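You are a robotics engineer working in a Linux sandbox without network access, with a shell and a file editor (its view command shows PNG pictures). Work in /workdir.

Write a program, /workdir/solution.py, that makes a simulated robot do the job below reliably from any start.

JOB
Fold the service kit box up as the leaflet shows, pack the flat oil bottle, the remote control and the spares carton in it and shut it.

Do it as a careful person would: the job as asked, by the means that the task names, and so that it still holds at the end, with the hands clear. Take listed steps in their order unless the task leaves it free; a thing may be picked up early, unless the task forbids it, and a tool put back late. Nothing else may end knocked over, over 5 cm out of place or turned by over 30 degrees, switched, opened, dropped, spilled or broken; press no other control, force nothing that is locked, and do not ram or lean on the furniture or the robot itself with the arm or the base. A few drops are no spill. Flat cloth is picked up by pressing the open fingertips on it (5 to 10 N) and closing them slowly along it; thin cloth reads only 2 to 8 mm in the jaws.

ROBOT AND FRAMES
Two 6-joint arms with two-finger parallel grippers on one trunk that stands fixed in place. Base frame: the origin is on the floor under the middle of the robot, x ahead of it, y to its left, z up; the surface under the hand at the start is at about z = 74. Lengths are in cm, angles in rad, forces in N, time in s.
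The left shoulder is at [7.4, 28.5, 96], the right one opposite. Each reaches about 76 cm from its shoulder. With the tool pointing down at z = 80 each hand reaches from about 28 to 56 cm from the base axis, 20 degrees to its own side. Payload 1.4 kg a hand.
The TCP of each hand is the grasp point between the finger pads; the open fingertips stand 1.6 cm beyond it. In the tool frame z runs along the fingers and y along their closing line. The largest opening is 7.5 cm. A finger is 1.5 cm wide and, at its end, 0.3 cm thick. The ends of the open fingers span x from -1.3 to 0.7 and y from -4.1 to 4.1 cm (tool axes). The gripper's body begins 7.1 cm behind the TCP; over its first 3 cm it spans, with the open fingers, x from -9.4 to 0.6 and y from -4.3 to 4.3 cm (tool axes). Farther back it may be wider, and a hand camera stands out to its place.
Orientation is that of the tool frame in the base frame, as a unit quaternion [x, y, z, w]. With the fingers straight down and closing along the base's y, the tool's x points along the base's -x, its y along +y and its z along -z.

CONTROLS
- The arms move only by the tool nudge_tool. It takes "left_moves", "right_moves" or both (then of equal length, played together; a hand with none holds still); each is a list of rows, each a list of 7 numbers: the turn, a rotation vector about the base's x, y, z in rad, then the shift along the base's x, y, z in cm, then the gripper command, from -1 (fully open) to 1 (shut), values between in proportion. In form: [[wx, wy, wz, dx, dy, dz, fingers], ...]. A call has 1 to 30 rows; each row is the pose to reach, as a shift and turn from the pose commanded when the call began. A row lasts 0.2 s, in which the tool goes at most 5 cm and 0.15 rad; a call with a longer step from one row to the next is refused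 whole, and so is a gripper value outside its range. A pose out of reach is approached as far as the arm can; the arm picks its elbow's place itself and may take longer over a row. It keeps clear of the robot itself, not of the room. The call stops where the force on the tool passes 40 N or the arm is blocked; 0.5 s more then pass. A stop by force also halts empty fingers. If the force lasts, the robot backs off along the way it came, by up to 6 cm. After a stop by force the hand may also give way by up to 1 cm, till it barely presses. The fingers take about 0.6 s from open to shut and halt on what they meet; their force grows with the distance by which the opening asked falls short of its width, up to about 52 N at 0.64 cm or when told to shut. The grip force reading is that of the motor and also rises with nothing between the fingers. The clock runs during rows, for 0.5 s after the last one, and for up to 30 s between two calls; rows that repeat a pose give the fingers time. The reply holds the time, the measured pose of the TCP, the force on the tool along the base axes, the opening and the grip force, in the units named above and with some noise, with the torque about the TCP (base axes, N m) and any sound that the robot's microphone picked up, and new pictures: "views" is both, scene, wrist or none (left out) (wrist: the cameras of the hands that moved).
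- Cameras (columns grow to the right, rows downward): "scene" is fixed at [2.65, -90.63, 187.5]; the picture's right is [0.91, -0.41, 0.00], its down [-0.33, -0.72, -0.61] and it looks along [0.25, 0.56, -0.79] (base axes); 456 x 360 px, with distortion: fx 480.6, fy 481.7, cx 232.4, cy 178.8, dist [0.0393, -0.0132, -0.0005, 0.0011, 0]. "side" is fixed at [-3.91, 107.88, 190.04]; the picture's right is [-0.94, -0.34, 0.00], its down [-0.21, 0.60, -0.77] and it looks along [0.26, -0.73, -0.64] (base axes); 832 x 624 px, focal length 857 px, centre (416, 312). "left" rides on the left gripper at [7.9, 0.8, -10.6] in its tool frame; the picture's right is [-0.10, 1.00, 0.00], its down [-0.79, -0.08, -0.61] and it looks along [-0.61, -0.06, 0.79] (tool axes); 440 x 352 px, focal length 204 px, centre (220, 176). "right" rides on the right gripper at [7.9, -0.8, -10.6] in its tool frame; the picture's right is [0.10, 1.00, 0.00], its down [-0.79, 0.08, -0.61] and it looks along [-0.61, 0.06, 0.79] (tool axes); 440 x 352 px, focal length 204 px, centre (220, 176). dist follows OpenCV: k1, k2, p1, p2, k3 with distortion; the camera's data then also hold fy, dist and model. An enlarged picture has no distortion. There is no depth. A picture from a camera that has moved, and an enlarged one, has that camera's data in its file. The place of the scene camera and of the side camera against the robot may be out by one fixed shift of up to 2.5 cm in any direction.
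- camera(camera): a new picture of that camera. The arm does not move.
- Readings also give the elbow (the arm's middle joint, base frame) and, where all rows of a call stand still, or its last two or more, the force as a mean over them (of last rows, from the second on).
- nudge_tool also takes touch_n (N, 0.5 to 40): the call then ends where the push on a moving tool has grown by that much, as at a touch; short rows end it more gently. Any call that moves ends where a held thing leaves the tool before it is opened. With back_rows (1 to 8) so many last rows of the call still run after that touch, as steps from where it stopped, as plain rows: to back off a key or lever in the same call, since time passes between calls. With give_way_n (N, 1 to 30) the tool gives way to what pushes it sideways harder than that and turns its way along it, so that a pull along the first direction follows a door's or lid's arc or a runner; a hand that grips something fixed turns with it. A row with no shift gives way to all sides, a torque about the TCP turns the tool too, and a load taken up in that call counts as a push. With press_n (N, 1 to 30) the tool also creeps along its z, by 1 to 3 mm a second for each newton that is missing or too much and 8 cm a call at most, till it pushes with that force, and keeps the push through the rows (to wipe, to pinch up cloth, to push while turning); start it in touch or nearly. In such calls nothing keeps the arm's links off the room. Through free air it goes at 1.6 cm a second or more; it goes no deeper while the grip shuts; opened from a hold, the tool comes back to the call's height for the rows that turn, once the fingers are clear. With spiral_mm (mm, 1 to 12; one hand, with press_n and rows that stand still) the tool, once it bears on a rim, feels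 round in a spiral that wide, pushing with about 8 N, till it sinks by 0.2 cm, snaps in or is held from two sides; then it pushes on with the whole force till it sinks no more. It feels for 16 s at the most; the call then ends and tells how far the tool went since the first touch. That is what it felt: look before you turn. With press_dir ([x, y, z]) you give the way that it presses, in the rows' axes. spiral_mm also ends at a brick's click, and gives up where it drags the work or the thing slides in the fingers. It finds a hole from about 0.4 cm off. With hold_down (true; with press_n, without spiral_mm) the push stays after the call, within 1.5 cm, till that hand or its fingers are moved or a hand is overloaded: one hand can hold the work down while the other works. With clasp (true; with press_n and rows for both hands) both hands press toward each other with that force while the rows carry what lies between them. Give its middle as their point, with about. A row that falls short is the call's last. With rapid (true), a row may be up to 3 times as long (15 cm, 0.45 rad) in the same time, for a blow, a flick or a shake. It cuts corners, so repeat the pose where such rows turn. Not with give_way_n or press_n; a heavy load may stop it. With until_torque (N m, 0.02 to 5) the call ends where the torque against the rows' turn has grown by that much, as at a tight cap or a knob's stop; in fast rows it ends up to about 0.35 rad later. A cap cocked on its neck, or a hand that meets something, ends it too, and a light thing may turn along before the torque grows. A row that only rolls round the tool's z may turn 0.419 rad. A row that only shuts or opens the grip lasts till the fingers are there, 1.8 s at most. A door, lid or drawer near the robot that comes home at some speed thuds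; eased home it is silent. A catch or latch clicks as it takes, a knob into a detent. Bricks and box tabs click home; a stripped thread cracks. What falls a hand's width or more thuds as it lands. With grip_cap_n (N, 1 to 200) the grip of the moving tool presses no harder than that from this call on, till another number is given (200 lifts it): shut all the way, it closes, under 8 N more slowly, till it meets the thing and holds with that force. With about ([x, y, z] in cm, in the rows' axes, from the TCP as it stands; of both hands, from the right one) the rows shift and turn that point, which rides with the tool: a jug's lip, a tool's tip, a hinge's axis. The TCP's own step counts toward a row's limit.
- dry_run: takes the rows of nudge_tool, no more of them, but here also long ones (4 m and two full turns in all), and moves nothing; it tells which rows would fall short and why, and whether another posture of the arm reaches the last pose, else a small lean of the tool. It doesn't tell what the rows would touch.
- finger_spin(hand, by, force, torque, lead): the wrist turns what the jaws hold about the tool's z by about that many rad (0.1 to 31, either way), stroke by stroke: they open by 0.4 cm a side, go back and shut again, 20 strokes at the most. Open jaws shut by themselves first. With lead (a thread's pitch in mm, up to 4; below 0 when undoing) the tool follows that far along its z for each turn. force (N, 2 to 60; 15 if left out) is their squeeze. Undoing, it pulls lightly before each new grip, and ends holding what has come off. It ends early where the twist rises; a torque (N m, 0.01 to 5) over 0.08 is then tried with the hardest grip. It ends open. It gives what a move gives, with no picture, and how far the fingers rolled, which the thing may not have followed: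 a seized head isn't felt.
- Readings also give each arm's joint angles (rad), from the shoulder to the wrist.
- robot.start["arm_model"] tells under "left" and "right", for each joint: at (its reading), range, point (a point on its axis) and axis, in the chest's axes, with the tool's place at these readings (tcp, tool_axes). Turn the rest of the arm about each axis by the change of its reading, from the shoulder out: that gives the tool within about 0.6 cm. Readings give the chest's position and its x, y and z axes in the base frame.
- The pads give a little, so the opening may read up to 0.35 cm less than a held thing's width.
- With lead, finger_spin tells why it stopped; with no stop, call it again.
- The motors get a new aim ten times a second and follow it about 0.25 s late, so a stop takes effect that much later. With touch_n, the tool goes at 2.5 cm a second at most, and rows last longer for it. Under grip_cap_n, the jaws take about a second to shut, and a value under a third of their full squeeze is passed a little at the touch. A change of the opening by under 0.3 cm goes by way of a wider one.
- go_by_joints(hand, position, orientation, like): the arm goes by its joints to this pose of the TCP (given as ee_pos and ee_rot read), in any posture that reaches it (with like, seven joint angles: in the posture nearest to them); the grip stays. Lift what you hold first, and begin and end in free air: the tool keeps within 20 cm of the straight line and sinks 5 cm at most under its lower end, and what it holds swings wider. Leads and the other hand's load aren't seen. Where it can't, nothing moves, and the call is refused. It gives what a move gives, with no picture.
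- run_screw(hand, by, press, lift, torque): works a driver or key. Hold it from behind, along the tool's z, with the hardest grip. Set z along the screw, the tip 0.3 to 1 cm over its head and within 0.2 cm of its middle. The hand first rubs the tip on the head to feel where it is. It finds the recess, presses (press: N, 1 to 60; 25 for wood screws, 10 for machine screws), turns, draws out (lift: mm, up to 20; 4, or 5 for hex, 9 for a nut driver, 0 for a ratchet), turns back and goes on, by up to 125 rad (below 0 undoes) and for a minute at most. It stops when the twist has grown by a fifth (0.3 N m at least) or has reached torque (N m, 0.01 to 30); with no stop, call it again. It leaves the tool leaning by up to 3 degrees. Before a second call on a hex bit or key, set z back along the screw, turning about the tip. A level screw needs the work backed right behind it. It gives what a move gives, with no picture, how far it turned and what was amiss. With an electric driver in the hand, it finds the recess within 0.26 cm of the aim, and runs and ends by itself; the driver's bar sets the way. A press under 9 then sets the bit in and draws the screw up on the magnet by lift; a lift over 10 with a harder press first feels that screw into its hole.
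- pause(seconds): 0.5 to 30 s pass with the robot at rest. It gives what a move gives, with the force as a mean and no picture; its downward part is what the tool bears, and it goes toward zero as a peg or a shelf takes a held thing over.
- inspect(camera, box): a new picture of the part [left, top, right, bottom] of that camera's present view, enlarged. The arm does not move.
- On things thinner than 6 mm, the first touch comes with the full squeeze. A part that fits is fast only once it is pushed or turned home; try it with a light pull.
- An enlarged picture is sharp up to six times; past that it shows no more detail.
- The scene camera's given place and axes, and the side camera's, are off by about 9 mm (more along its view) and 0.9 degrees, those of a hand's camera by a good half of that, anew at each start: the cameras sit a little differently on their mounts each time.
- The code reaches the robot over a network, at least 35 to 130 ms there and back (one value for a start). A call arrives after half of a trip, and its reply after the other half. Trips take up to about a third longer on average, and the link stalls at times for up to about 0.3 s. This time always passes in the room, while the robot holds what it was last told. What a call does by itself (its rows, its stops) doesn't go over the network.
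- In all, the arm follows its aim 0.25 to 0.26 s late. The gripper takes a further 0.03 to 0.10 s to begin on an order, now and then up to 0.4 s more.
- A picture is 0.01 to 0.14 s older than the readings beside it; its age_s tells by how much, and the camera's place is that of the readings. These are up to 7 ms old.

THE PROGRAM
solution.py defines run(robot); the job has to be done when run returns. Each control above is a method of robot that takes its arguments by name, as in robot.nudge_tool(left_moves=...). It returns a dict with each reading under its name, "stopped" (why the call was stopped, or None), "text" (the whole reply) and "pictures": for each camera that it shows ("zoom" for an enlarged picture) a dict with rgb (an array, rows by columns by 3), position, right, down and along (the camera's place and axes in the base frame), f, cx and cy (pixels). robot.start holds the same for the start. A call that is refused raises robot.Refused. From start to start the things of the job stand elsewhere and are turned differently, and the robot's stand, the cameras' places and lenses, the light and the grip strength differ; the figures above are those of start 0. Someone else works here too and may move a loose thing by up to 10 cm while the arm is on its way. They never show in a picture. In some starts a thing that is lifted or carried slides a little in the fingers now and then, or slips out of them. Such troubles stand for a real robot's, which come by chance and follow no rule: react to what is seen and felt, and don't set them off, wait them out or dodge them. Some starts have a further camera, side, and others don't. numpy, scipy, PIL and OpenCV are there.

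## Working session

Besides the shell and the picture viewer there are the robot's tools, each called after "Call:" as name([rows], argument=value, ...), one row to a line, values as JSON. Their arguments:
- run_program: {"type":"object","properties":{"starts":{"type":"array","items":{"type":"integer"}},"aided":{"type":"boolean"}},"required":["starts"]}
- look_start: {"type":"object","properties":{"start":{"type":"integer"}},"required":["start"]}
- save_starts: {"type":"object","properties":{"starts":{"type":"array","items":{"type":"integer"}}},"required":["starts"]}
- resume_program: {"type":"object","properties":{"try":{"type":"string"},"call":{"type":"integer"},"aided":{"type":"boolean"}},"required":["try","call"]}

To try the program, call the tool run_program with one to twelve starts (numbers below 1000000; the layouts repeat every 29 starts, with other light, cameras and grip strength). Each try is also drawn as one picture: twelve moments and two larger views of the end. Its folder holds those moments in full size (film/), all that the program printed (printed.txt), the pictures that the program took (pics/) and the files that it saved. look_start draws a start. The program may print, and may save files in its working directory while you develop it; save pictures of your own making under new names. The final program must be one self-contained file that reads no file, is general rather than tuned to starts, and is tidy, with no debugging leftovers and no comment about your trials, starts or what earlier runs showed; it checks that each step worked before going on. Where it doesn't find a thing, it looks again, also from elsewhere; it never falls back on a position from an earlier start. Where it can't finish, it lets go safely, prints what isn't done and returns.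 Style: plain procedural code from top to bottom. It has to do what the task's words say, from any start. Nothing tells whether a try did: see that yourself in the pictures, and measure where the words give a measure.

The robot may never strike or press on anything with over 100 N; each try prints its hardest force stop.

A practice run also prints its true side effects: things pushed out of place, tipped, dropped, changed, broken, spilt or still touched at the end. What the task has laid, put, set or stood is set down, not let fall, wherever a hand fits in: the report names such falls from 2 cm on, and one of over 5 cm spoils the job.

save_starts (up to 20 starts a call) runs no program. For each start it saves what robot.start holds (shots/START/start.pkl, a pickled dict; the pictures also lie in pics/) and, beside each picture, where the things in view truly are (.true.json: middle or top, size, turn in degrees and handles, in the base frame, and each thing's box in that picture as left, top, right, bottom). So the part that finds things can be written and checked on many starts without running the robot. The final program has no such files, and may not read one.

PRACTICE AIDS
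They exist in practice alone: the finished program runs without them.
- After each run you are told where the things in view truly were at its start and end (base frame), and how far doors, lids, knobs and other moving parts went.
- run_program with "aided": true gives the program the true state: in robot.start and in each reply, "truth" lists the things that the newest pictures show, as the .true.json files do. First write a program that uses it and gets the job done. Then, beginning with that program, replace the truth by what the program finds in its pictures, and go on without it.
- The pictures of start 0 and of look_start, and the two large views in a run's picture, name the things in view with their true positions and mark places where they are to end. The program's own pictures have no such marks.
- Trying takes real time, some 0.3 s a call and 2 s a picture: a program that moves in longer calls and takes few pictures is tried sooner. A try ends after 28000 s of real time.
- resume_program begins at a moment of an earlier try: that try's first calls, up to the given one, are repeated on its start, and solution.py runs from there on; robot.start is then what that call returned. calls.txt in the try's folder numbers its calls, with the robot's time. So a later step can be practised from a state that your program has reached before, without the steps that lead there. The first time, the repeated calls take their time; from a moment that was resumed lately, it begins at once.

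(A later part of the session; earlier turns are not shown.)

Call:
run_program(starts=[0], aided=true)

```text
start 0: the program ran to its end; ended at 2 s after 8 calls; force stops 0; side effects: none; picture: runs/003_start0/film.png
truly, at the start (base frame, cm): service kit box middle [48.9, -0.1, 74.1], turned -176.0 degrees; flat oil bottle middle [38.3, -40.5, 75.0], turned 87.0 degrees; service kit box inside top [48.9, -0.2, 74.3], turned -176.0 degrees; remote control middle [55.2, -41.3, 74.8], turned 37.0 degrees; spares carton middle [33.4, 19.7, 75.0], turned 76.0 degrees; service kit box right side middle [36.4, -0.9, 74.1], turned to 0.0 degrees (shut 90.0, open 0.0); service kit box right front ear middle [35.7, 9.9, 74.1], turned to -0.0 degrees (shut 90.0, open 0.0); service kit box right back ear middle [37.1, -11.4, 74.1], turned to 0.0 degrees (shut 90.0, open 0.0); service kit box front wall middle [48.2, 10.5, 74.1], turned to -0.0 degrees (shut 90.0, open 0.0); service kit box wall top middle [48.1, 13.2, 74.1], turned to -0.0 degrees (shut 90.0, open 0.0); service kit box inner wall middle [47.9, 15.9, 74.1], turned to 0.0 degrees (shut 90.0, open 0.0); service kit box back wall middle [49.6, -10.6, 74.1], turned to -0.0 degrees (shut 90.0, open 0.0); service kit box right lid wing middle [38.7, -21.7, 74.1], turned to 0.0 degrees (shut 90.0, open 0.0); service kit box lid middle [50.2, -20.6, 74.1], turned to 0.0 degrees (shut 90.0, open 0.0); iron flywheel middle [45.5, -89.5, 75.2], turned -65.0 degrees; service kit box left side middle [61.5, 0.7, 74.1], turned to 0.0 degrees (shut 90.0, open 0.0)
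truly, at the end (base frame, cm): service kit box middle [48.9, -0.1, 74.1], turned -176.0 degrees; flat oil bottle middle [38.3, -40.5, 75.0], turned 87.0 degrees; service kit box inside top [48.9, -0.2, 74.3], turned -176.0 degrees; remote control middle [55.2, -41.3, 74.8], turned 37.0 degrees; spares carton middle [33.4, 19.7, 75.0], turned 76.0 degrees; service kit box right side middle [36.4, -0.9, 74.1], turned to 0.0 degrees (shut 90.0, open 0.0); service kit box right front ear middle [35.7, 9.9, 74.1], turned to -0.0 degrees (shut 90.0, open 0.0); service kit box right back ear middle [37.1, -11.4, 74.1], turned to 0.0 degrees (shut 90.0, open 0.0); service kit box front wall middle [48.2, 10.5, 74.1], turned to -0.0 degrees (shut 90.0, open 0.0); service kit box wall top middle [48.1, 13.2, 74.1], turned to -0.0 degrees (shut 90.0, open 0.0); service kit box inner wall middle [47.9, 15.9, 74.1], turned to 0.0 degrees (shut 90.0, open 0.0); service kit box back wall middle [49.6, -10.6, 74.1], turned to -0.0 degrees (shut 90.0, open 0.0); service kit box right lid wing middle [38.7, -21.7, 74.1], turned to 0.0 degrees (shut 90.0, open 0.0); service kit box lid middle [50.2, -20.6, 74.1], turned to 0.0 degrees (shut 90.0, open 0.0); iron flywheel middle [45.5, -89.5, 75.2], turned -65.0 degrees; service kit box left side middle [61.5, 0.7, 74.1], turned to 0.0 degrees (shut 90.0, open 0.0)
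truly, parts that move: service kit box right side turns from 90 (shut) to 0 (open) degrees: 0 at the start, 0 to 0 on the way, 0 at the end; service kit box right front ear turns from 90 (shut) to 0 (open) degrees: -0 at the start, -0 to -0 on the way, -0 at the end; service kit box right back ear turns from 90 (shut) to 0 (open) degrees: 0 at the start, 0 to 0 on the way, 0 at the end; service kit box front wall turns from 90 (shut) to 0 (open) degrees: -0 at the start, -0 to -0 on the way, -0 at the end; service kit box wall top turns from 90 (shut) to 0 (open) degrees: -0 at the start, -0 to -0 on the way, -0 at the end; service kit box inner wall turns from 90 (shut) to 0 (open) degrees: 0 at the start, 0 to 0 on the way, 0 at the end; service kit box back wall turns from 90 (shut) to 0 (open) degrees: -0 at the start, -0 to -0 on the way, -0 at the end; service kit box right lid wing turns from 90 (shut) to 0 (open) degrees: 0 at the start, 0 to 0 on the way, 0 at the end
leaf_side {'position': array([ -3.91, 107.88, 190.04]), 'right': array([-0.9415, -0.3369,  0.    ]), 'down': array([-0.2144,  0.5992, -0.7714]), 'along': array([ 0.2599, -0.7263, -0.6364]), 'f': 2276.2, 'cx': 856.8, 'cy': 509.8, 'age_s': 0.057, 'rgb': (624, 832, 3)}
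leaf_scene {'position': array([  2.65, -90.63, 187.5 ]), 'right': array([ 0.9116, -0.411 ,  0.    ]), 'down': array([-0.326 , -0.7231, -0.609 ]), 'along': array([ 0.2503,  0.5552, -0.7932]), 'f': 1022.2, 'cx': -34.7, 'cy': 272.1, 'age_s': 0.029, 'rgb': (360, 456, 3)}
blank_side {'position': array([ -3.91, 107.88, 190.04]), 'right': array([-0.9415, -0.3369,  0.    ]), 'down': array([-0.2144,  0.5992, -0.7714]), 'along': array([ 0.2599, -0.7263, -0.6364]), 'f': 2674.5, 'cx': 621.9, 'cy': 162.2, 'age_s': 0.04, 'rgb': (624, 832, 3)}
blank_scene {'position': array([  2.65, -90.63, 187.5 ]), 'right': array([ 0.9116, -0.411 ,  0.    ]), 'down': array([-0.326 , -0.7231, -0.609 ]), 'along': array([ 0.2503,  0.5552, -0.7932]), 'f': 1334.4, 'cx': 151.7, 'cy': 259.2, 'age_s': 0.042, 'rgb': (360, 456, 3)}
l1 {'position': array([ -3.91, 107.88, 190.04]), 'right': array([-0.9415, -0.3369,  0.    ]), 'down': array([-0.2144,  0.5992, -0.7714]), 'along': array([ 0.2599, -0.7263, -0.6364]), 'f': 6686.3, 'cx': 1944.8, 'cy': 951.6, 'age_s': 0.053, 'rgb': (624, 832, 3)}
7.80 times; it has an f, cx and cy of its own
dict_keys(['stopped', 'text', '7.80 times; it has an f, cx and cy of its own', 'truth', 'pictures'])
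l2 {'position': array([ -3.91, 107.88, 190.04]), 'right': array([-0.9415, -0.3369,  0.    ]), 'down': array([-0.2144,  0.5992, -0.7714]), 'along': array([ 0.2599, -0.7263, -0.6364]), 'f': 6686.3, 'cx': 1554.8, 'cy': 1263.6, 'age_s': 0.046, 'rgb': (624, 832, 3)}
l3 {'position': array([ -3.91, 107.88, 190.04]), 'right': array([-0.9415, -0.3369,  0.    ]), 'down': array([-0.2144,  0.5992, -0.7714]), 'along': array([ 0.2599, -0.7263, -0.6364]), 'f': 5349.0, 'cx': 1451.8, 'cy': 542.9, 'age_s': 0.033, 'rgb': (624, 832, 3)}
l4 {'position': array([ -3.91, 107.88, 190.04]), 'right': array([-0.9415, -0.3369,  0.    ]), 'down': array([-0.2144,  0.5992, -0.7714]), 'along': array([ 0.2599, -0.7263, -0.6364]), 'f': 5943.3, 'cx': 1254.9, 'cy': 915.2, 'age_s': 0.033, 'rgb': (624, 832, 3)}
```

```bash
cd /workdir; ls -R runs | head -60; cat runs/003_start0/calls.txt
```

```text
runs:
003_start0

runs/003_start0:
blank_scene.png
blank_side.png
calls.txt
film
film.png
l1.png
l2.png
l3.png
l4.png
leaf_scene.png
leaf_side.png
pics
printed.txt
solution.py

runs/003_start0/film:
00_0s.png
01_0s.png
02_0s.png
03_0s.png
04_0s.png
05_0s.png
06_2s.png
07_2s.png
08_2s.png
09_2s.png
10_2s.png
11_2s.png

runs/003_start0/pics:
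000_left.json
000_left.png
000_right.json
000_right.png
000_scene.json
000_scene.png
000_side.json
000_side.png
001_zoom.json
001_zoom.png
002_zoom.json
002_zoom.png
003_zoom.json
003_zoom.png
004_zoom.json
004_zoom.png
005_zoom.json
005_zoom.png
006_zoom.json
006_zoom.png
007_zoom.json
007_zoom.png
008_zoom.json
008_zoom.png
1 0.1 s inspect
2 0.5 s inspect
3 0.6 s inspect
4 1.1 s inspect
5 1.2 s inspect
6 1.6 s inspect
7 2.0 s inspect
8 2.4 s inspect
```

View /workdir/runs/003_start0/leaf_side.png

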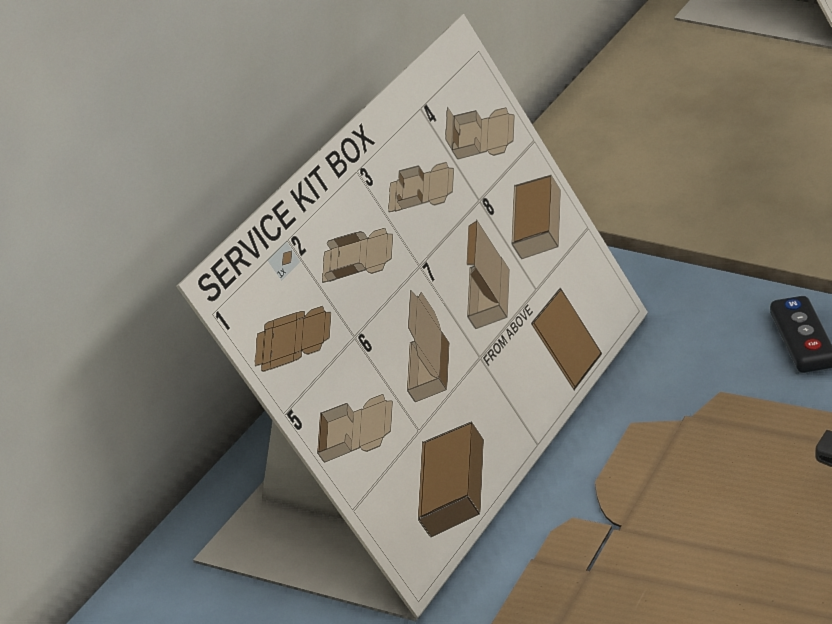

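View /workdir/runs/003_start0/blank_side.png

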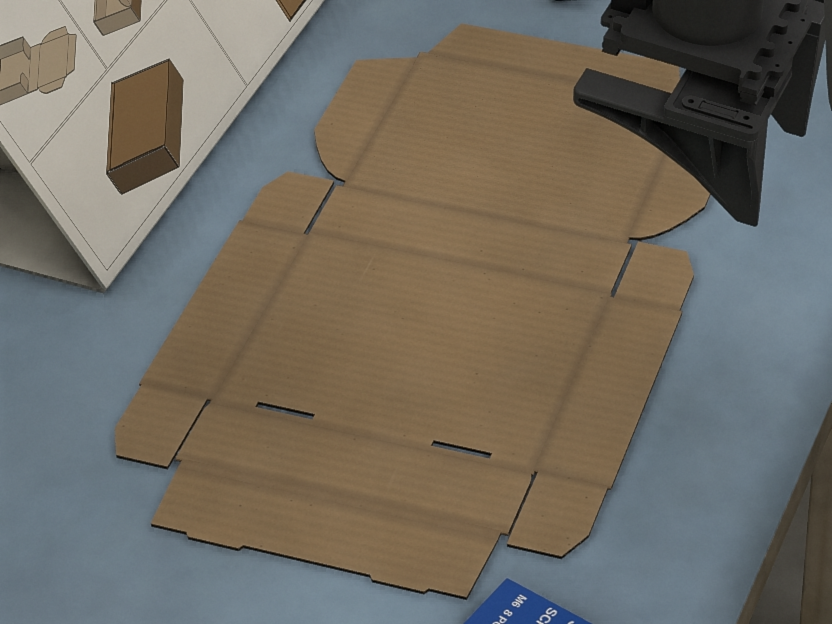

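```bash
cd /workdir; mkdir -p tmp; python3 - <<'EOF'
import cv2,numpy as np
im=cv2.imread('runs/003_start0/leaf_side.png')
src=np.float32([[180,287],[464,15],[648,313],[418,613]])
dst=np.float32([[0,0],[1400,0],[1400,1100],[0,1100]])
H=cv2.getPerspectiveTransform(src,dst)
cv2.imwrite('tmp/leaf.png',cv2.warpPerspective(im,H,(1400,1100),flags=cv2.INTER_CUBIC))
ims=[]
for s in range(29):
    a=cv2.imread(f'shots/{s}/pics/000_side.png'); ims.append(cv2.resize(a,(416,312),interpolation=cv2.INTER_AREA))
ims.append(ims[0]*0)
cv2.imwrite('tmp/sides1.png',np.vstack([np.hstack(ims[i*4:i*4+4]) for i in range(4)]))
ims=[cv2.resize(cv2.imread(f'shots/{s}/pics/000_scene.png'),(380,300)) for s in range(29)]
cv2.imwrite('tmp/scenes1.png',np.vstack([np.hstack(ims[i*4:i*4+4]) for i in range(4)]))
EOF
```

```text
(no output)
```

View /workdir/tmp/leaf.png

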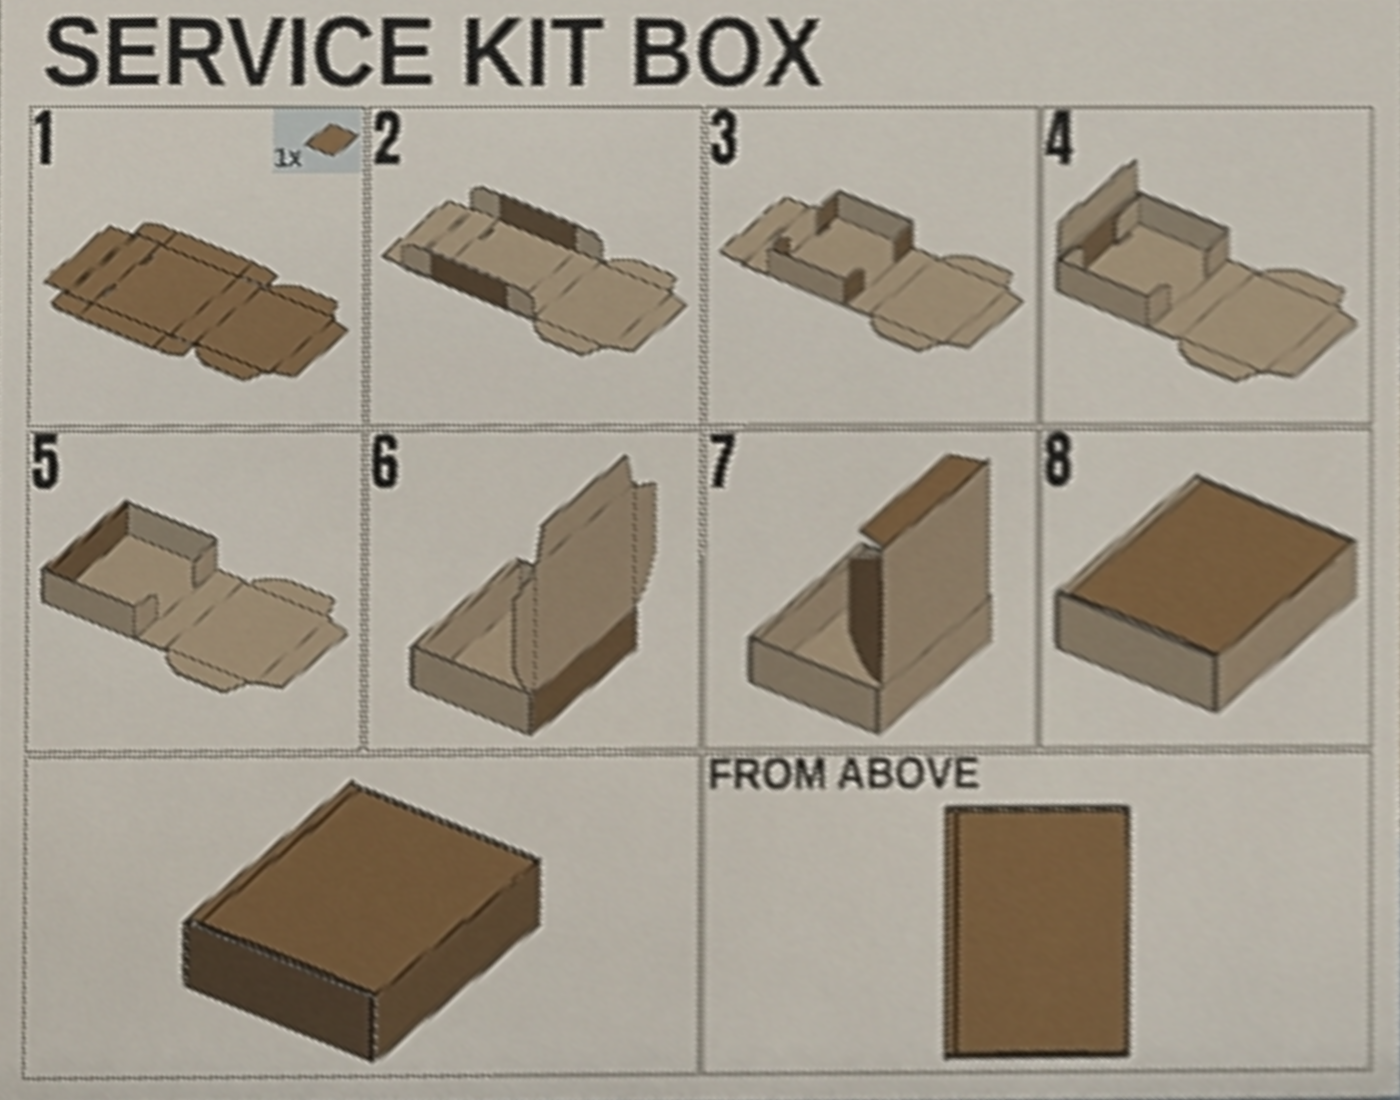

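View /workdir/tmp/scenes1.png

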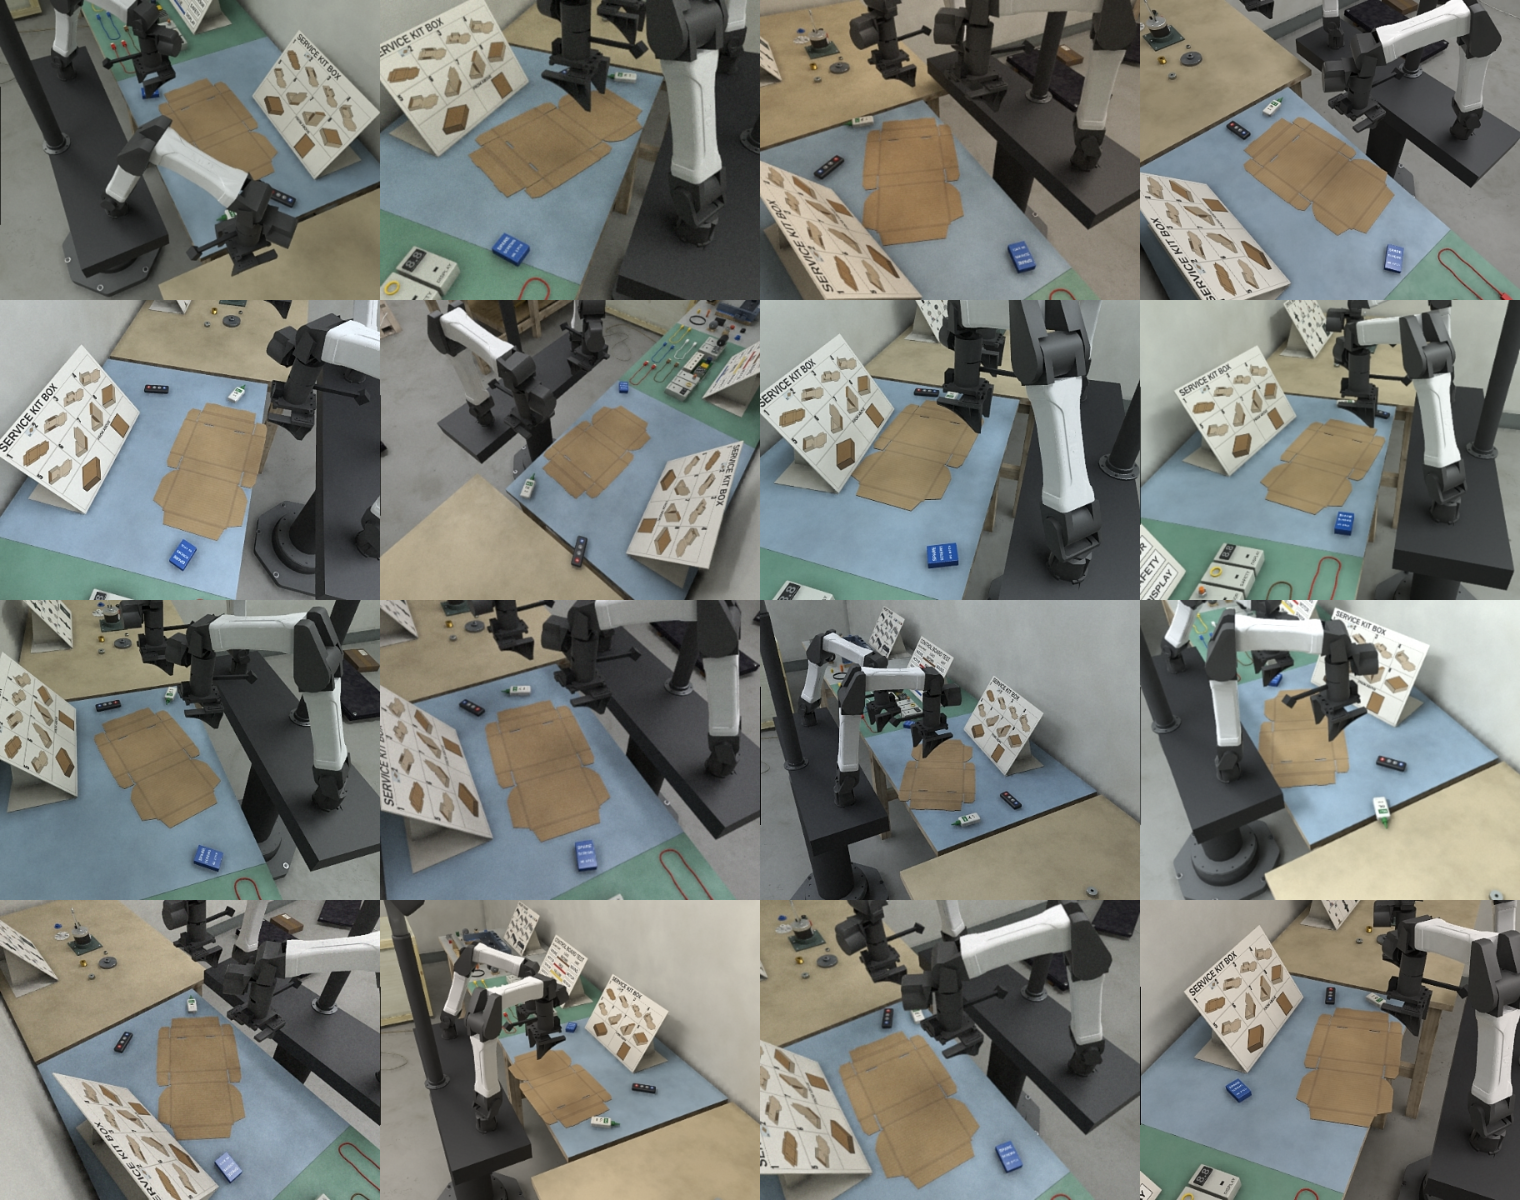

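```bash
cd /workdir; python3 - <<'EOF'
import json,pickle,glob,numpy as np,collections
acc=collections.defaultdict(lambda:collections.defaultdict(list))
for s in range(29):
    T={}
    for f in glob.glob(f'shots/{s}/pics/*.true.json'):
        for t in json.load(open(f))['things']: T[t['name']]=t
    b=T['service kit box']
    a=np.array(T['service kit box left side']['pivot'])-np.array(T['service kit box right side']['pivot']) if 'service kit box left side' in T and 'service kit box right side' in T else None
    if a is None: continue
    ex=-a/np.linalg.norm(a); ex[2]=0
    R=np.array([ex,np.cross([0,0,1],ex),[0,0,1]])
    c=np.array(b['centre'])
    for n,t in T.items():
        if not n.startswith('service'): continue
        for k in('centre','pivot','top'):
            if k in t: acc[n][k].append(R@(np.array(t[k])-c))
        if 'handles' in t: acc[n]['h'].append(R@(np.array(t['handles'][0])-c))
        if 'axis' in t: acc[n]['axis'].append(R@np.array(t['axis']))
        if 'shut_open' in t: acc[n]['so'].append(t['shut_open'])
    if s<3: print(s,b['yaw'],np.degrees(np.arctan2(ex[1],ex[0])))
for n in acc:
    print(n,{k:np.round(np.mean(v,0),2).tolist() for k,v in acc[n].items()},len(next(iter(acc[n].values()))))
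EOF
```

```text
0 -176.0 -176.31772593769472
2 -23.0 -22.641617331017006
service kit box {'centre': [0.0, 0.0, 0.0]} 9
service kit box inside {'top': [0.0, 0.14, 0.2]} 9
service kit box right side {'centre': [12.56, -0.0, 0.0], 'pivot': [10.16, -0.0, 0.0], 'axis': [-0.0, -1.0, 0.0], 'so': [90.0, 0.0]} 9
service kit box right front ear {'centre': [12.56, -10.75, 0.0], 'pivot': [12.64, -7.8, 0.0], 'h': [12.12, -13.02, 0.0], 'axis': [-1.0, 0.0, 0.0], 'so': [90.0, 0.0]} 6
service kit box right back ear {'centre': [12.57, 10.52, 0.0], 'pivot': [12.66, 7.8, 0.0], 'h': [12.17, 12.56, 0.0], 'axis': [1.0, -0.0, 0.0], 'so': [90.0, 0.0]} 5
service kit box front wall {'centre': [0.02, -10.6, 0.0], 'pivot': [0.01, -8.16, 0.0], 'axis': [-1.0, 0.0, 0.0], 'so': [90.0, 0.0]} 7
service kit box wall top {'centre': [-0.0, -13.3, 0.0], 'pivot': [0.02, -12.97, 0.0], 'axis': [-1.0, 0.0, 0.0], 'so': [90.0, 0.0]} 6
service kit box inner wall {'centre': [-0.0, -16.01, 0.0], 'pivot': [0.0, -13.66, 0.0], 'h': [-0.01, -17.6, 0.0], 'axis': [-1.0, 0.0, 0.0], 'so': [90.0, 0.0]} 6
service kit box back wall {'centre': [0.02, 10.55, 0.0], 'pivot': [0.01, 8.17, 0.0], 'axis': [1.0, -0.0, 0.0], 'so': [90.0, 0.0]} 9
service kit box right lid wing {'centre': [11.6, 20.92, 0.0], 'pivot': [9.71, 20.62, 0.0], 'h': [12.92, 22.02, 0.0], 'axis': [-0.0, -1.0, 0.0], 'so': [90.0, 0.0]} 4
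service kit box lid {'centre': [-0.0, 20.62, 0.0], 'pivot': [-0.01, 12.95, 0.0], 'axis': [1.0, -0.0, 0.0], 'so': [90.0, 0.0]} 8
service kit box left side {'centre': [-12.57, -0.01, 0.0], 'pivot': [-10.13, -0.0, 0.0], 'axis': [0.0, 1.0, 0.0], 'so': [90.0, 0.0]} 9
service kit box left front ear {'centre': [-12.54, -10.75, 0.0], 'pivot': [-12.61, -7.84, 0.0], 'h': [-11.56, -13.04, 0.0], 'axis': [-1.0, 0.0, 0.0], 'so': [90.0, 0.0]} 8
service kit box left back ear {'centre': [-12.54, 10.51, 0.0], 'pivot': [-12.62, 7.82, 0.0], 'h': [-11.57, 12.56, 0.0], 'axis': [1.0, -0.0, 0.0], 'so': [90.0, 0.0]} 8
service kit box left lid wing {'centre': [-11.53, 20.92, 0.0], 'pivot': [-9.68, 20.64, 0.0], 'h': [-12.91, 22.01, 0.0], 'axis': [0.0, 1.0, 0.0], 'so': [90.0, 0.0]} 8
service kit box lid flap {'centre': [0.04, 30.23, 0.0], 'pivot': [0.06, 28.27, 0.0], 'h': [0.03, 31.47, 0.0], 'axis': [1.0, -0.0, 0.0], 'so': [90.0, 0.0]} 3
```

```bash
cd /workdir; cat > solution.py <<'EOF'
import numpy as np
from PIL import Image
def run(robot):
    tr=robot.start['truth']
    if isinstance(tr,dict): tr=tr['things']
    b=[t for t in tr if t['name']=='service kit box'][0]
    a=np.radians(b['yaw']); R=np.array([[np.cos(a),-np.sin(a),0],[np.sin(a),np.cos(a),0],[0,0,1]])
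    print(b)
    for cam in ['side','scene']:
        p=robot.start['pictures'][cam]
        for (x0,y0,x1,y1) in [(-17,-21,17,35),(-17,-21,17,5),(-17,5,17,35)]:
            P=np.array([[x,y,0.15] for x in(x0,x1) for y in(y0,y1)])@R.T+b['centre']-p['position']
            u=p['f']*(P@p['right'])/(P@p['along'])+p['cx']; v=p['f']*(P@p['down'])/(P@p['along'])+p['cy']
            H,W=p['rgb'].shape[:2]
            robot.inspect(camera=cam,box=[int(max(0,u.min())),int(max(0,v.min())),int(min(W,u.max())),int(min(H,v.max()))])
EOF
python3 - <<'EOF'
import cv2,numpy as np
ims=[]
for s in range(29):
    a=cv2.imread(f'shots/{s}/pics/000_side.png'); ims.append(cv2.resize(a,(320,240),interpolation=cv2.INTER_AREA))
ims.append(ims[0]*0)
cv2.imwrite('tmp/sides1.png',np.vstack([np.hstack(ims[i*5:i*5+5]) for i in range(6)]))
EOF
```

```text
(no output)
```

View /workdir/tmp/sides1.png

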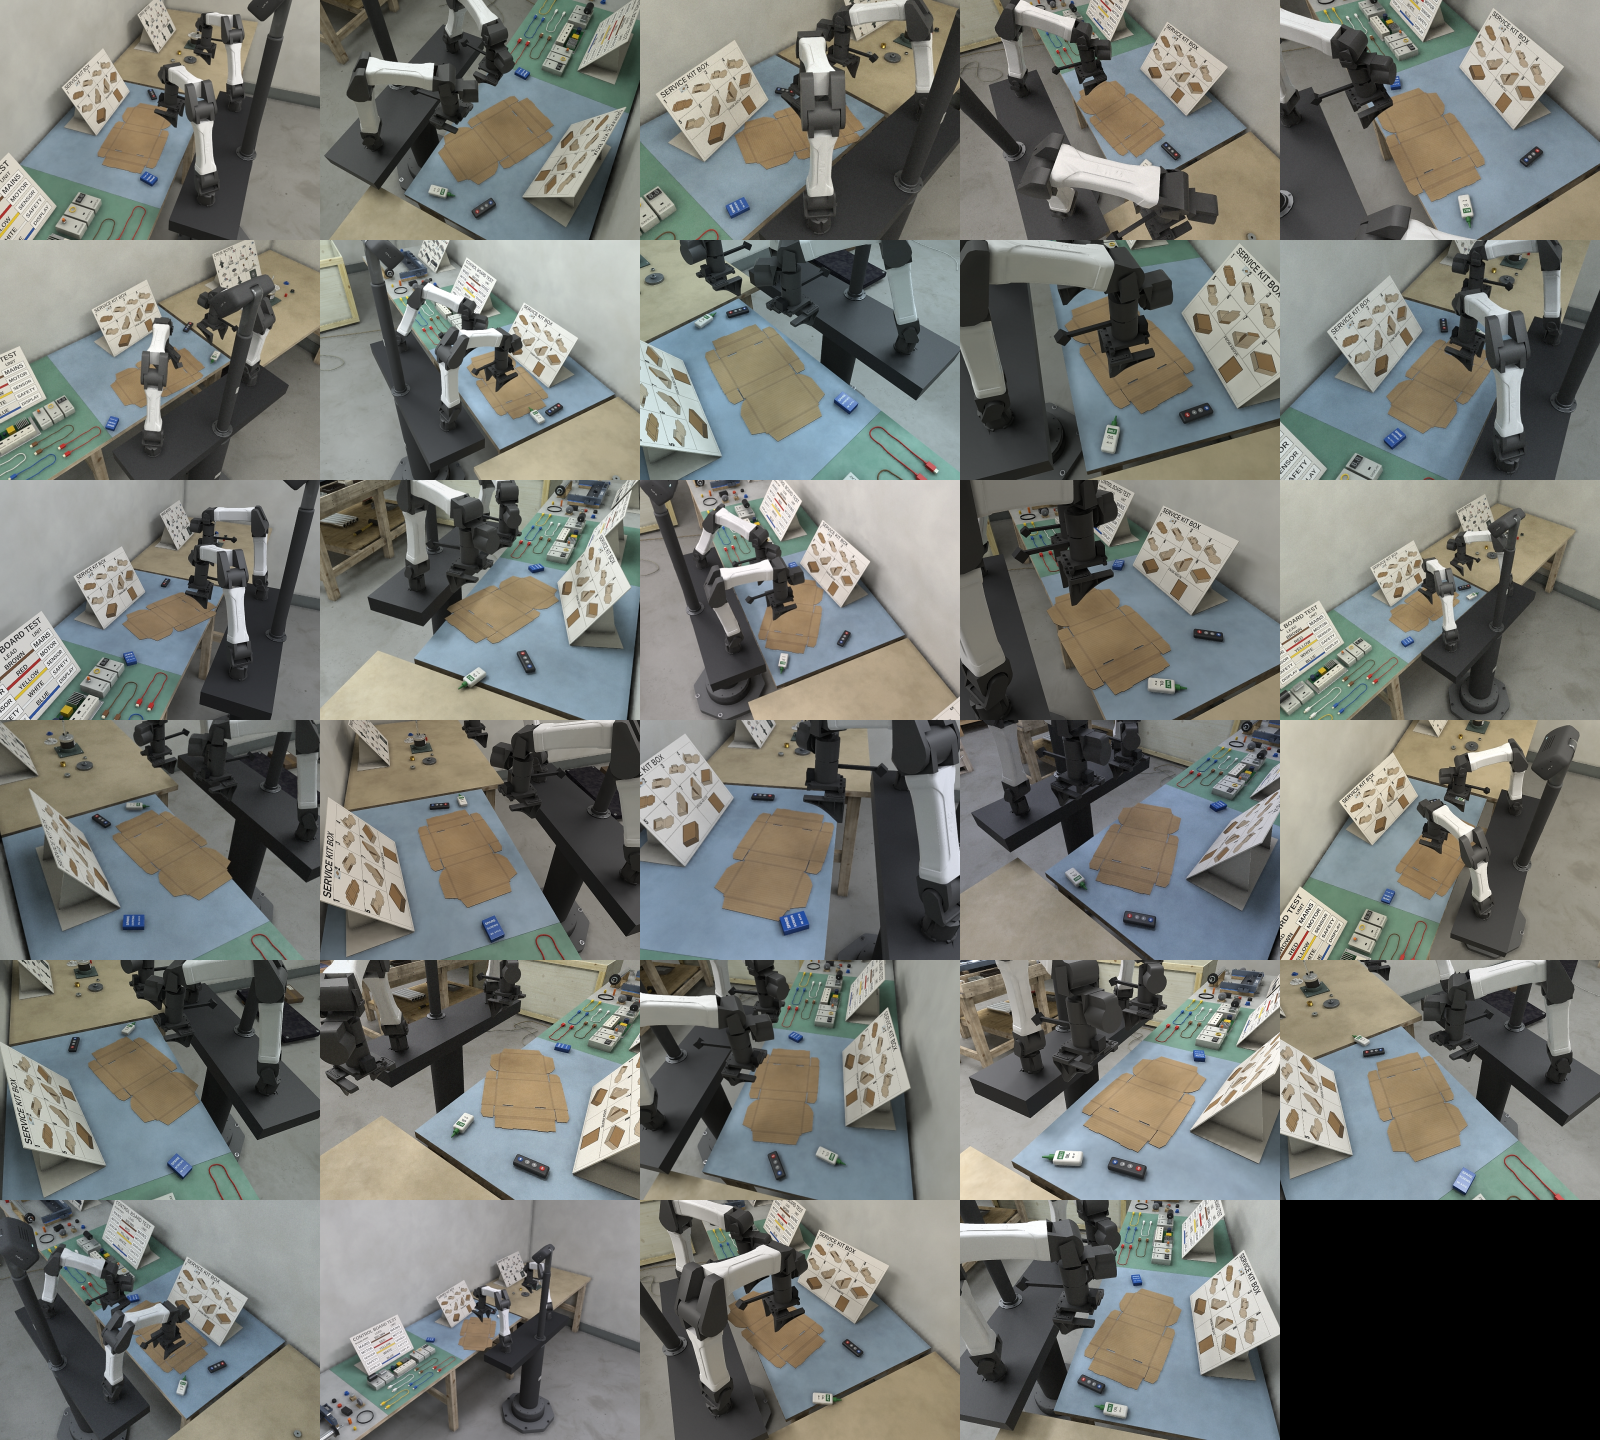

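Call:
run_program(starts=[7,16], aided=true)

```text
start 7: the program ran to its end; ended at 1 s after 6 calls; force stops 0; side effects: none; picture: runs/004_start7/film.png
truly, at the start (base frame, cm): service kit box middle [41.3, -7.9, 74.1], turned -10.0 degrees; flat oil bottle middle [42.3, -39.9, 75.0], turned 101.0 degrees; service kit box inside top [41.3, -7.7, 74.3], turned -10.0 degrees; remote control middle [30.0, -34.9, 74.8], turned -107.0 degrees; spares carton middle [30.3, 27.5, 75.0], turned -177.0 degrees; service kit box left back ear middle [30.9, 4.7, 74.1], turned to 0.0 degrees (shut 90.0, open 0.0); service kit box inner wall middle [38.4, -23.6, 74.1], turned to -0.0 degrees (shut 90.0, open 0.0); service kit box wall top middle [38.9, -21.0, 74.1], turned to -0.0 degrees (shut 90.0, open 0.0); service kit box front wall middle [39.4, -18.3, 74.1], turned to -0.0 degrees (shut 90.0, open 0.0); service kit box left side middle [28.9, -5.6, 74.1], turned to 0.0 degrees (shut 90.0, open 0.0); service kit box left front ear middle [27.0, -16.2, 74.1], turned to -0.0 degrees (shut 90.0, open 0.0); service kit box left lid wing middle [33.7, 14.8, 74.1], turned to 0.0 degrees (shut 90.0, open 0.0); service kit box back wall middle [43.2, 2.5, 74.1], turned to -0.0 degrees (shut 90.0, open 0.0); service kit box right front ear middle [51.7, -20.7, 74.1], turned to -0.0 degrees (shut 90.0, open 0.0); service kit box lid middle [45.0, 12.4, 74.1], turned to 0.0 degrees (shut 90.0, open 0.0); service kit box right side middle [53.7, -10.1, 74.1], turned to 0.0 degrees (shut 90.0, open 0.0)
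truly, at the end (base frame, cm): service kit box middle [41.3, -7.9, 74.1], turned -10.0 degrees; flat oil bottle middle [42.3, -39.9, 75.0], turned 101.0 degrees; service kit box inside top [41.3, -7.7, 74.3], turned -10.0 degrees; remote control middle [30.0, -34.9, 74.8], turned -107.0 degrees; spares carton middle [30.3, 27.5, 75.0], turned -177.0 degrees; service kit box left back ear middle [30.9, 4.7, 74.1], turned to 0.0 degrees (shut 90.0, open 0.0); service kit box inner wall middle [38.4, -23.6, 74.1], turned to -0.0 degrees (shut 90.0, open 0.0); service kit box wall top middle [38.9, -21.0, 74.1], turned to -0.0 degrees (shut 90.0, open 0.0); service kit box front wall middle [39.4, -18.3, 74.1], turned to -0.0 degrees (shut 90.0, open 0.0); service kit box left side middle [28.9, -5.6, 74.1], turned to 0.0 degrees (shut 90.0, open 0.0); service kit box left front ear middle [27.0, -16.2, 74.1], turned to -0.0 degrees (shut 90.0, open 0.0); service kit box left lid wing middle [33.7, 14.8, 74.1], turned to 0.0 degrees (shut 90.0, open 0.0); service kit box back wall middle [43.2, 2.5, 74.1], turned to -0.0 degrees (shut 90.0, open 0.0); service kit box right front ear middle [51.7, -20.7, 74.1], turned to -0.0 degrees (shut 90.0, open 0.0); service kit box lid middle [45.0, 12.4, 74.1], turned to 0.0 degrees (shut 90.0, open 0.0); service kit box right side middle [53.7, -10.1, 74.1], turned to 0.0 degrees (shut 90.0, open 0.0)
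truly, parts that move: service kit box left back ear turns from 90 (shut) to 0 (open) degrees: 0 at the start, 0 to 0 on the way, 0 at the end; service kit box inner wall turns from 90 (shut) to 0 (open) degrees: -0 at the start, -0 to -0 on the way, -0 at the end; service kit box wall top turns from 90 (shut) to 0 (open) degrees: -0 at the start, -0 to -0 on the way, -0 at the end; service kit box front wall turns from 90 (shut) to 0 (open) degrees: -0 at the start, -0 to -0 on the way, -0 at the end; service kit box left side turns from 90 (shut) to 0 (open) degrees: 0 at the start, 0 to 0 on the way, 0 at the end; service kit box left front ear turns from 90 (shut) to 0 (open) degrees: -0 at the start, -0 to -0 on the way, -0 at the end; service kit box left lid wing turns from 90 (shut) to 0 (open) degrees: 0 at the start, 0 to 0 on the way, 0 at the end; service kit box back wall turns from 90 (shut) to 0 (open) degrees: -0 at the start, -0 to -0 on the way, -0 at the end
{'name': 'service kit box', 'centre': [41.3, -7.9, 74.1], 'size': [20.3, 16.3, 0.3], 'yaw': -10.0, 'tilt': 0, 'foot_top_z': [74.0, 74.3]}

start 16: the program ran to its end; ended at 1 s after 6 calls; force stops 0; side effects: none; picture: runs/004_start16/film.png
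truly, at the start (base frame, cm): service kit box middle [49.7, -14.3, 74.1], turned 5.0 degrees; flat oil bottle middle [41.7, -41.0, 75.0], turned 180.0 degrees; service kit box inside top [49.7, -14.1, 74.3], turned 5.0 degrees; remote control middle [53.2, -39.0, 74.8], turned 79.0 degrees; spares carton middle [49.3, 28.2, 75.0], turned -173.0 degrees; service kit box left lid wing middle [36.2, 5.5, 74.1], turned to 0.0 degrees (shut 90.0, open 0.0); service kit box left back ear middle [36.2, -5.0, 74.1], turned to 0.0 degrees (shut 90.0, open 0.0); service kit box left side middle [37.2, -15.5, 74.1], turned to 0.0 degrees (shut 90.0, open 0.0); service kit box lid middle [47.7, 6.3, 74.1], turned to 0.0 degrees (shut 90.0, open 0.0); service kit box back wall middle [48.7, -3.7, 74.1], turned to -0.0 degrees (shut 90.0, open 0.0); service kit box lid flap middle [46.8, 15.8, 74.1], turned to 0.0 degrees (shut 90.0, open 0.0); service kit box left front ear middle [38.2, -26.2, 74.1], turned to -0.0 degrees (shut 90.0, open 0.0); service kit box right lid wing middle [59.2, 7.7, 74.1], turned to 0.0 degrees (shut 90.0, open 0.0); service kit box right back ear middle [61.2, -2.6, 74.1], turned to 0.0 degrees (shut 90.0, open 0.0); service kit box front wall middle [50.7, -24.8, 74.1], turned to -0.0 degrees (shut 90.0, open 0.0); service kit box wall top middle [50.9, -27.5, 74.1], turned to -0.0 degrees (shut 90.0, open 0.0)
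truly, at the end (base frame, cm): service kit box middle [49.7, -14.3, 74.1], turned 5.0 degrees; flat oil bottle middle [41.7, -41.0, 75.0], turned 180.0 degrees; service kit box inside top [49.7, -14.1, 74.3], turned 5.0 degrees; remote control middle [53.2, -39.0, 74.8], turned 79.0 degrees; spares carton middle [49.3, 28.2, 75.0], turned -173.0 degrees; service kit box left lid wing middle [36.2, 5.5, 74.1], turned to 0.0 degrees (shut 90.0, open 0.0); service kit box left back ear middle [36.2, -5.0, 74.1], turned to 0.0 degrees (shut 90.0, open 0.0); service kit box left side middle [37.2, -15.5, 74.1], turned to 0.0 degrees (shut 90.0, open 0.0); service kit box lid middle [47.7, 6.3, 74.1], turned to 0.0 degrees (shut 90.0, open 0.0); service kit box back wall middle [48.7, -3.7, 74.1], turned to -0.0 degrees (shut 90.0, open 0.0); service kit box lid flap middle [46.8, 15.8, 74.1], turned to 0.0 degrees (shut 90.0, open 0.0); service kit box left front ear middle [38.2, -26.2, 74.1], turned to -0.0 degrees (shut 90.0, open 0.0); service kit box right lid wing middle [59.2, 7.7, 74.1], turned to 0.0 degrees (shut 90.0, open 0.0); service kit box right back ear middle [61.2, -2.6, 74.1], turned to 0.0 degrees (shut 90.0, open 0.0); service kit box front wall middle [50.7, -24.8, 74.1], turned to -0.0 degrees (shut 90.0, open 0.0); service kit box wall top middle [50.9, -27.5, 74.1], turned to -0.0 degrees (shut 90.0, open 0.0)
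truly, parts that move: service kit box left lid wing turns from 90 (shut) to 0 (open) degrees: 0 at the start, 0 to 0 on the way, 0 at the end; service kit box left back ear turns from 90 (shut) to 0 (open) degrees: 0 at the start, 0 to 0 on the way, 0 at the end; service kit box left side turns from 90 (shut) to 0 (open) degrees: 0 at the start, 0 to 0 on the way, 0 at the end; service kit box lid turns from 90 (shut) to 0 (open) degrees: 0 at the start, 0 to 0 on the way, 0 at the end; service kit box back wall turns from 90 (shut) to 0 (open) degrees: -0 at the start, -0 to -0 on the way, -0 at the end; service kit box lid flap turns from 90 (shut) to 0 (open) degrees: 0 at the start, 0 to 0 on the way, 0 at the end; service kit box left front ear turns from 90 (shut) to 0 (open) degrees: -0 at the start, -0 to -0 on the way, -0 at the end; service kit box right lid wing turns from 90 (shut) to 0 (open) degrees: 0 at the start, 0 to 0 on the way, 0 at the end
{'name': 'service kit box', 'centre': [49.7, -14.3, 74.1], 'size': [20.3, 16.3, 0.3], 'yaw': 5.0, 'tilt': 0, 'foot_top_z': [74.0, 74.3]}
```

```bash
cd /workdir; python3 - <<'EOF'
import cv2,numpy as np,json
def rect(fn,c,yaw,S=24,ext=(-18,18,-21,35)):
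    im=cv2.imread(fn+'.png'); p=json.load(open(fn+'.json'))
    a=np.radians(yaw); R=np.array([[np.cos(a),-np.sin(a),0],[np.sin(a),np.cos(a),0],[0,0,1]])
    xs=np.arange(ext[0],ext[1],1/S); ys=np.arange(ext[3],ext[2],-1/S)
    X,Y=np.meshgrid(xs,ys); P=np.stack([X,Y,X*0+0.15],-1)@R.T+c-np.array(p['position'])
    z=P@np.array(p['along'])
    u=p['f']*(P@np.array(p['right']))/z+p['cx']; v=p['f']*(P@np.array(p['down']))/z+p['cy']
    return cv2.remap(im,u.astype('f4'),v.astype('f4'),cv2.INTER_CUBIC)
a=rect('runs/004_start7/pics/001_zoom',[41.3,-7.9,74.1],-10.3,ext=(-20,20,-24,38),S=20)
b=rect('runs/004_start16/pics/001_zoom',[49.7,-14.3,74.1],5.4,ext=(-20,20,-24,38),S=20)
cv2.imwrite('tmp/a.png',np.hstack([a,b]))
EOF
```

```text
(no output)
```

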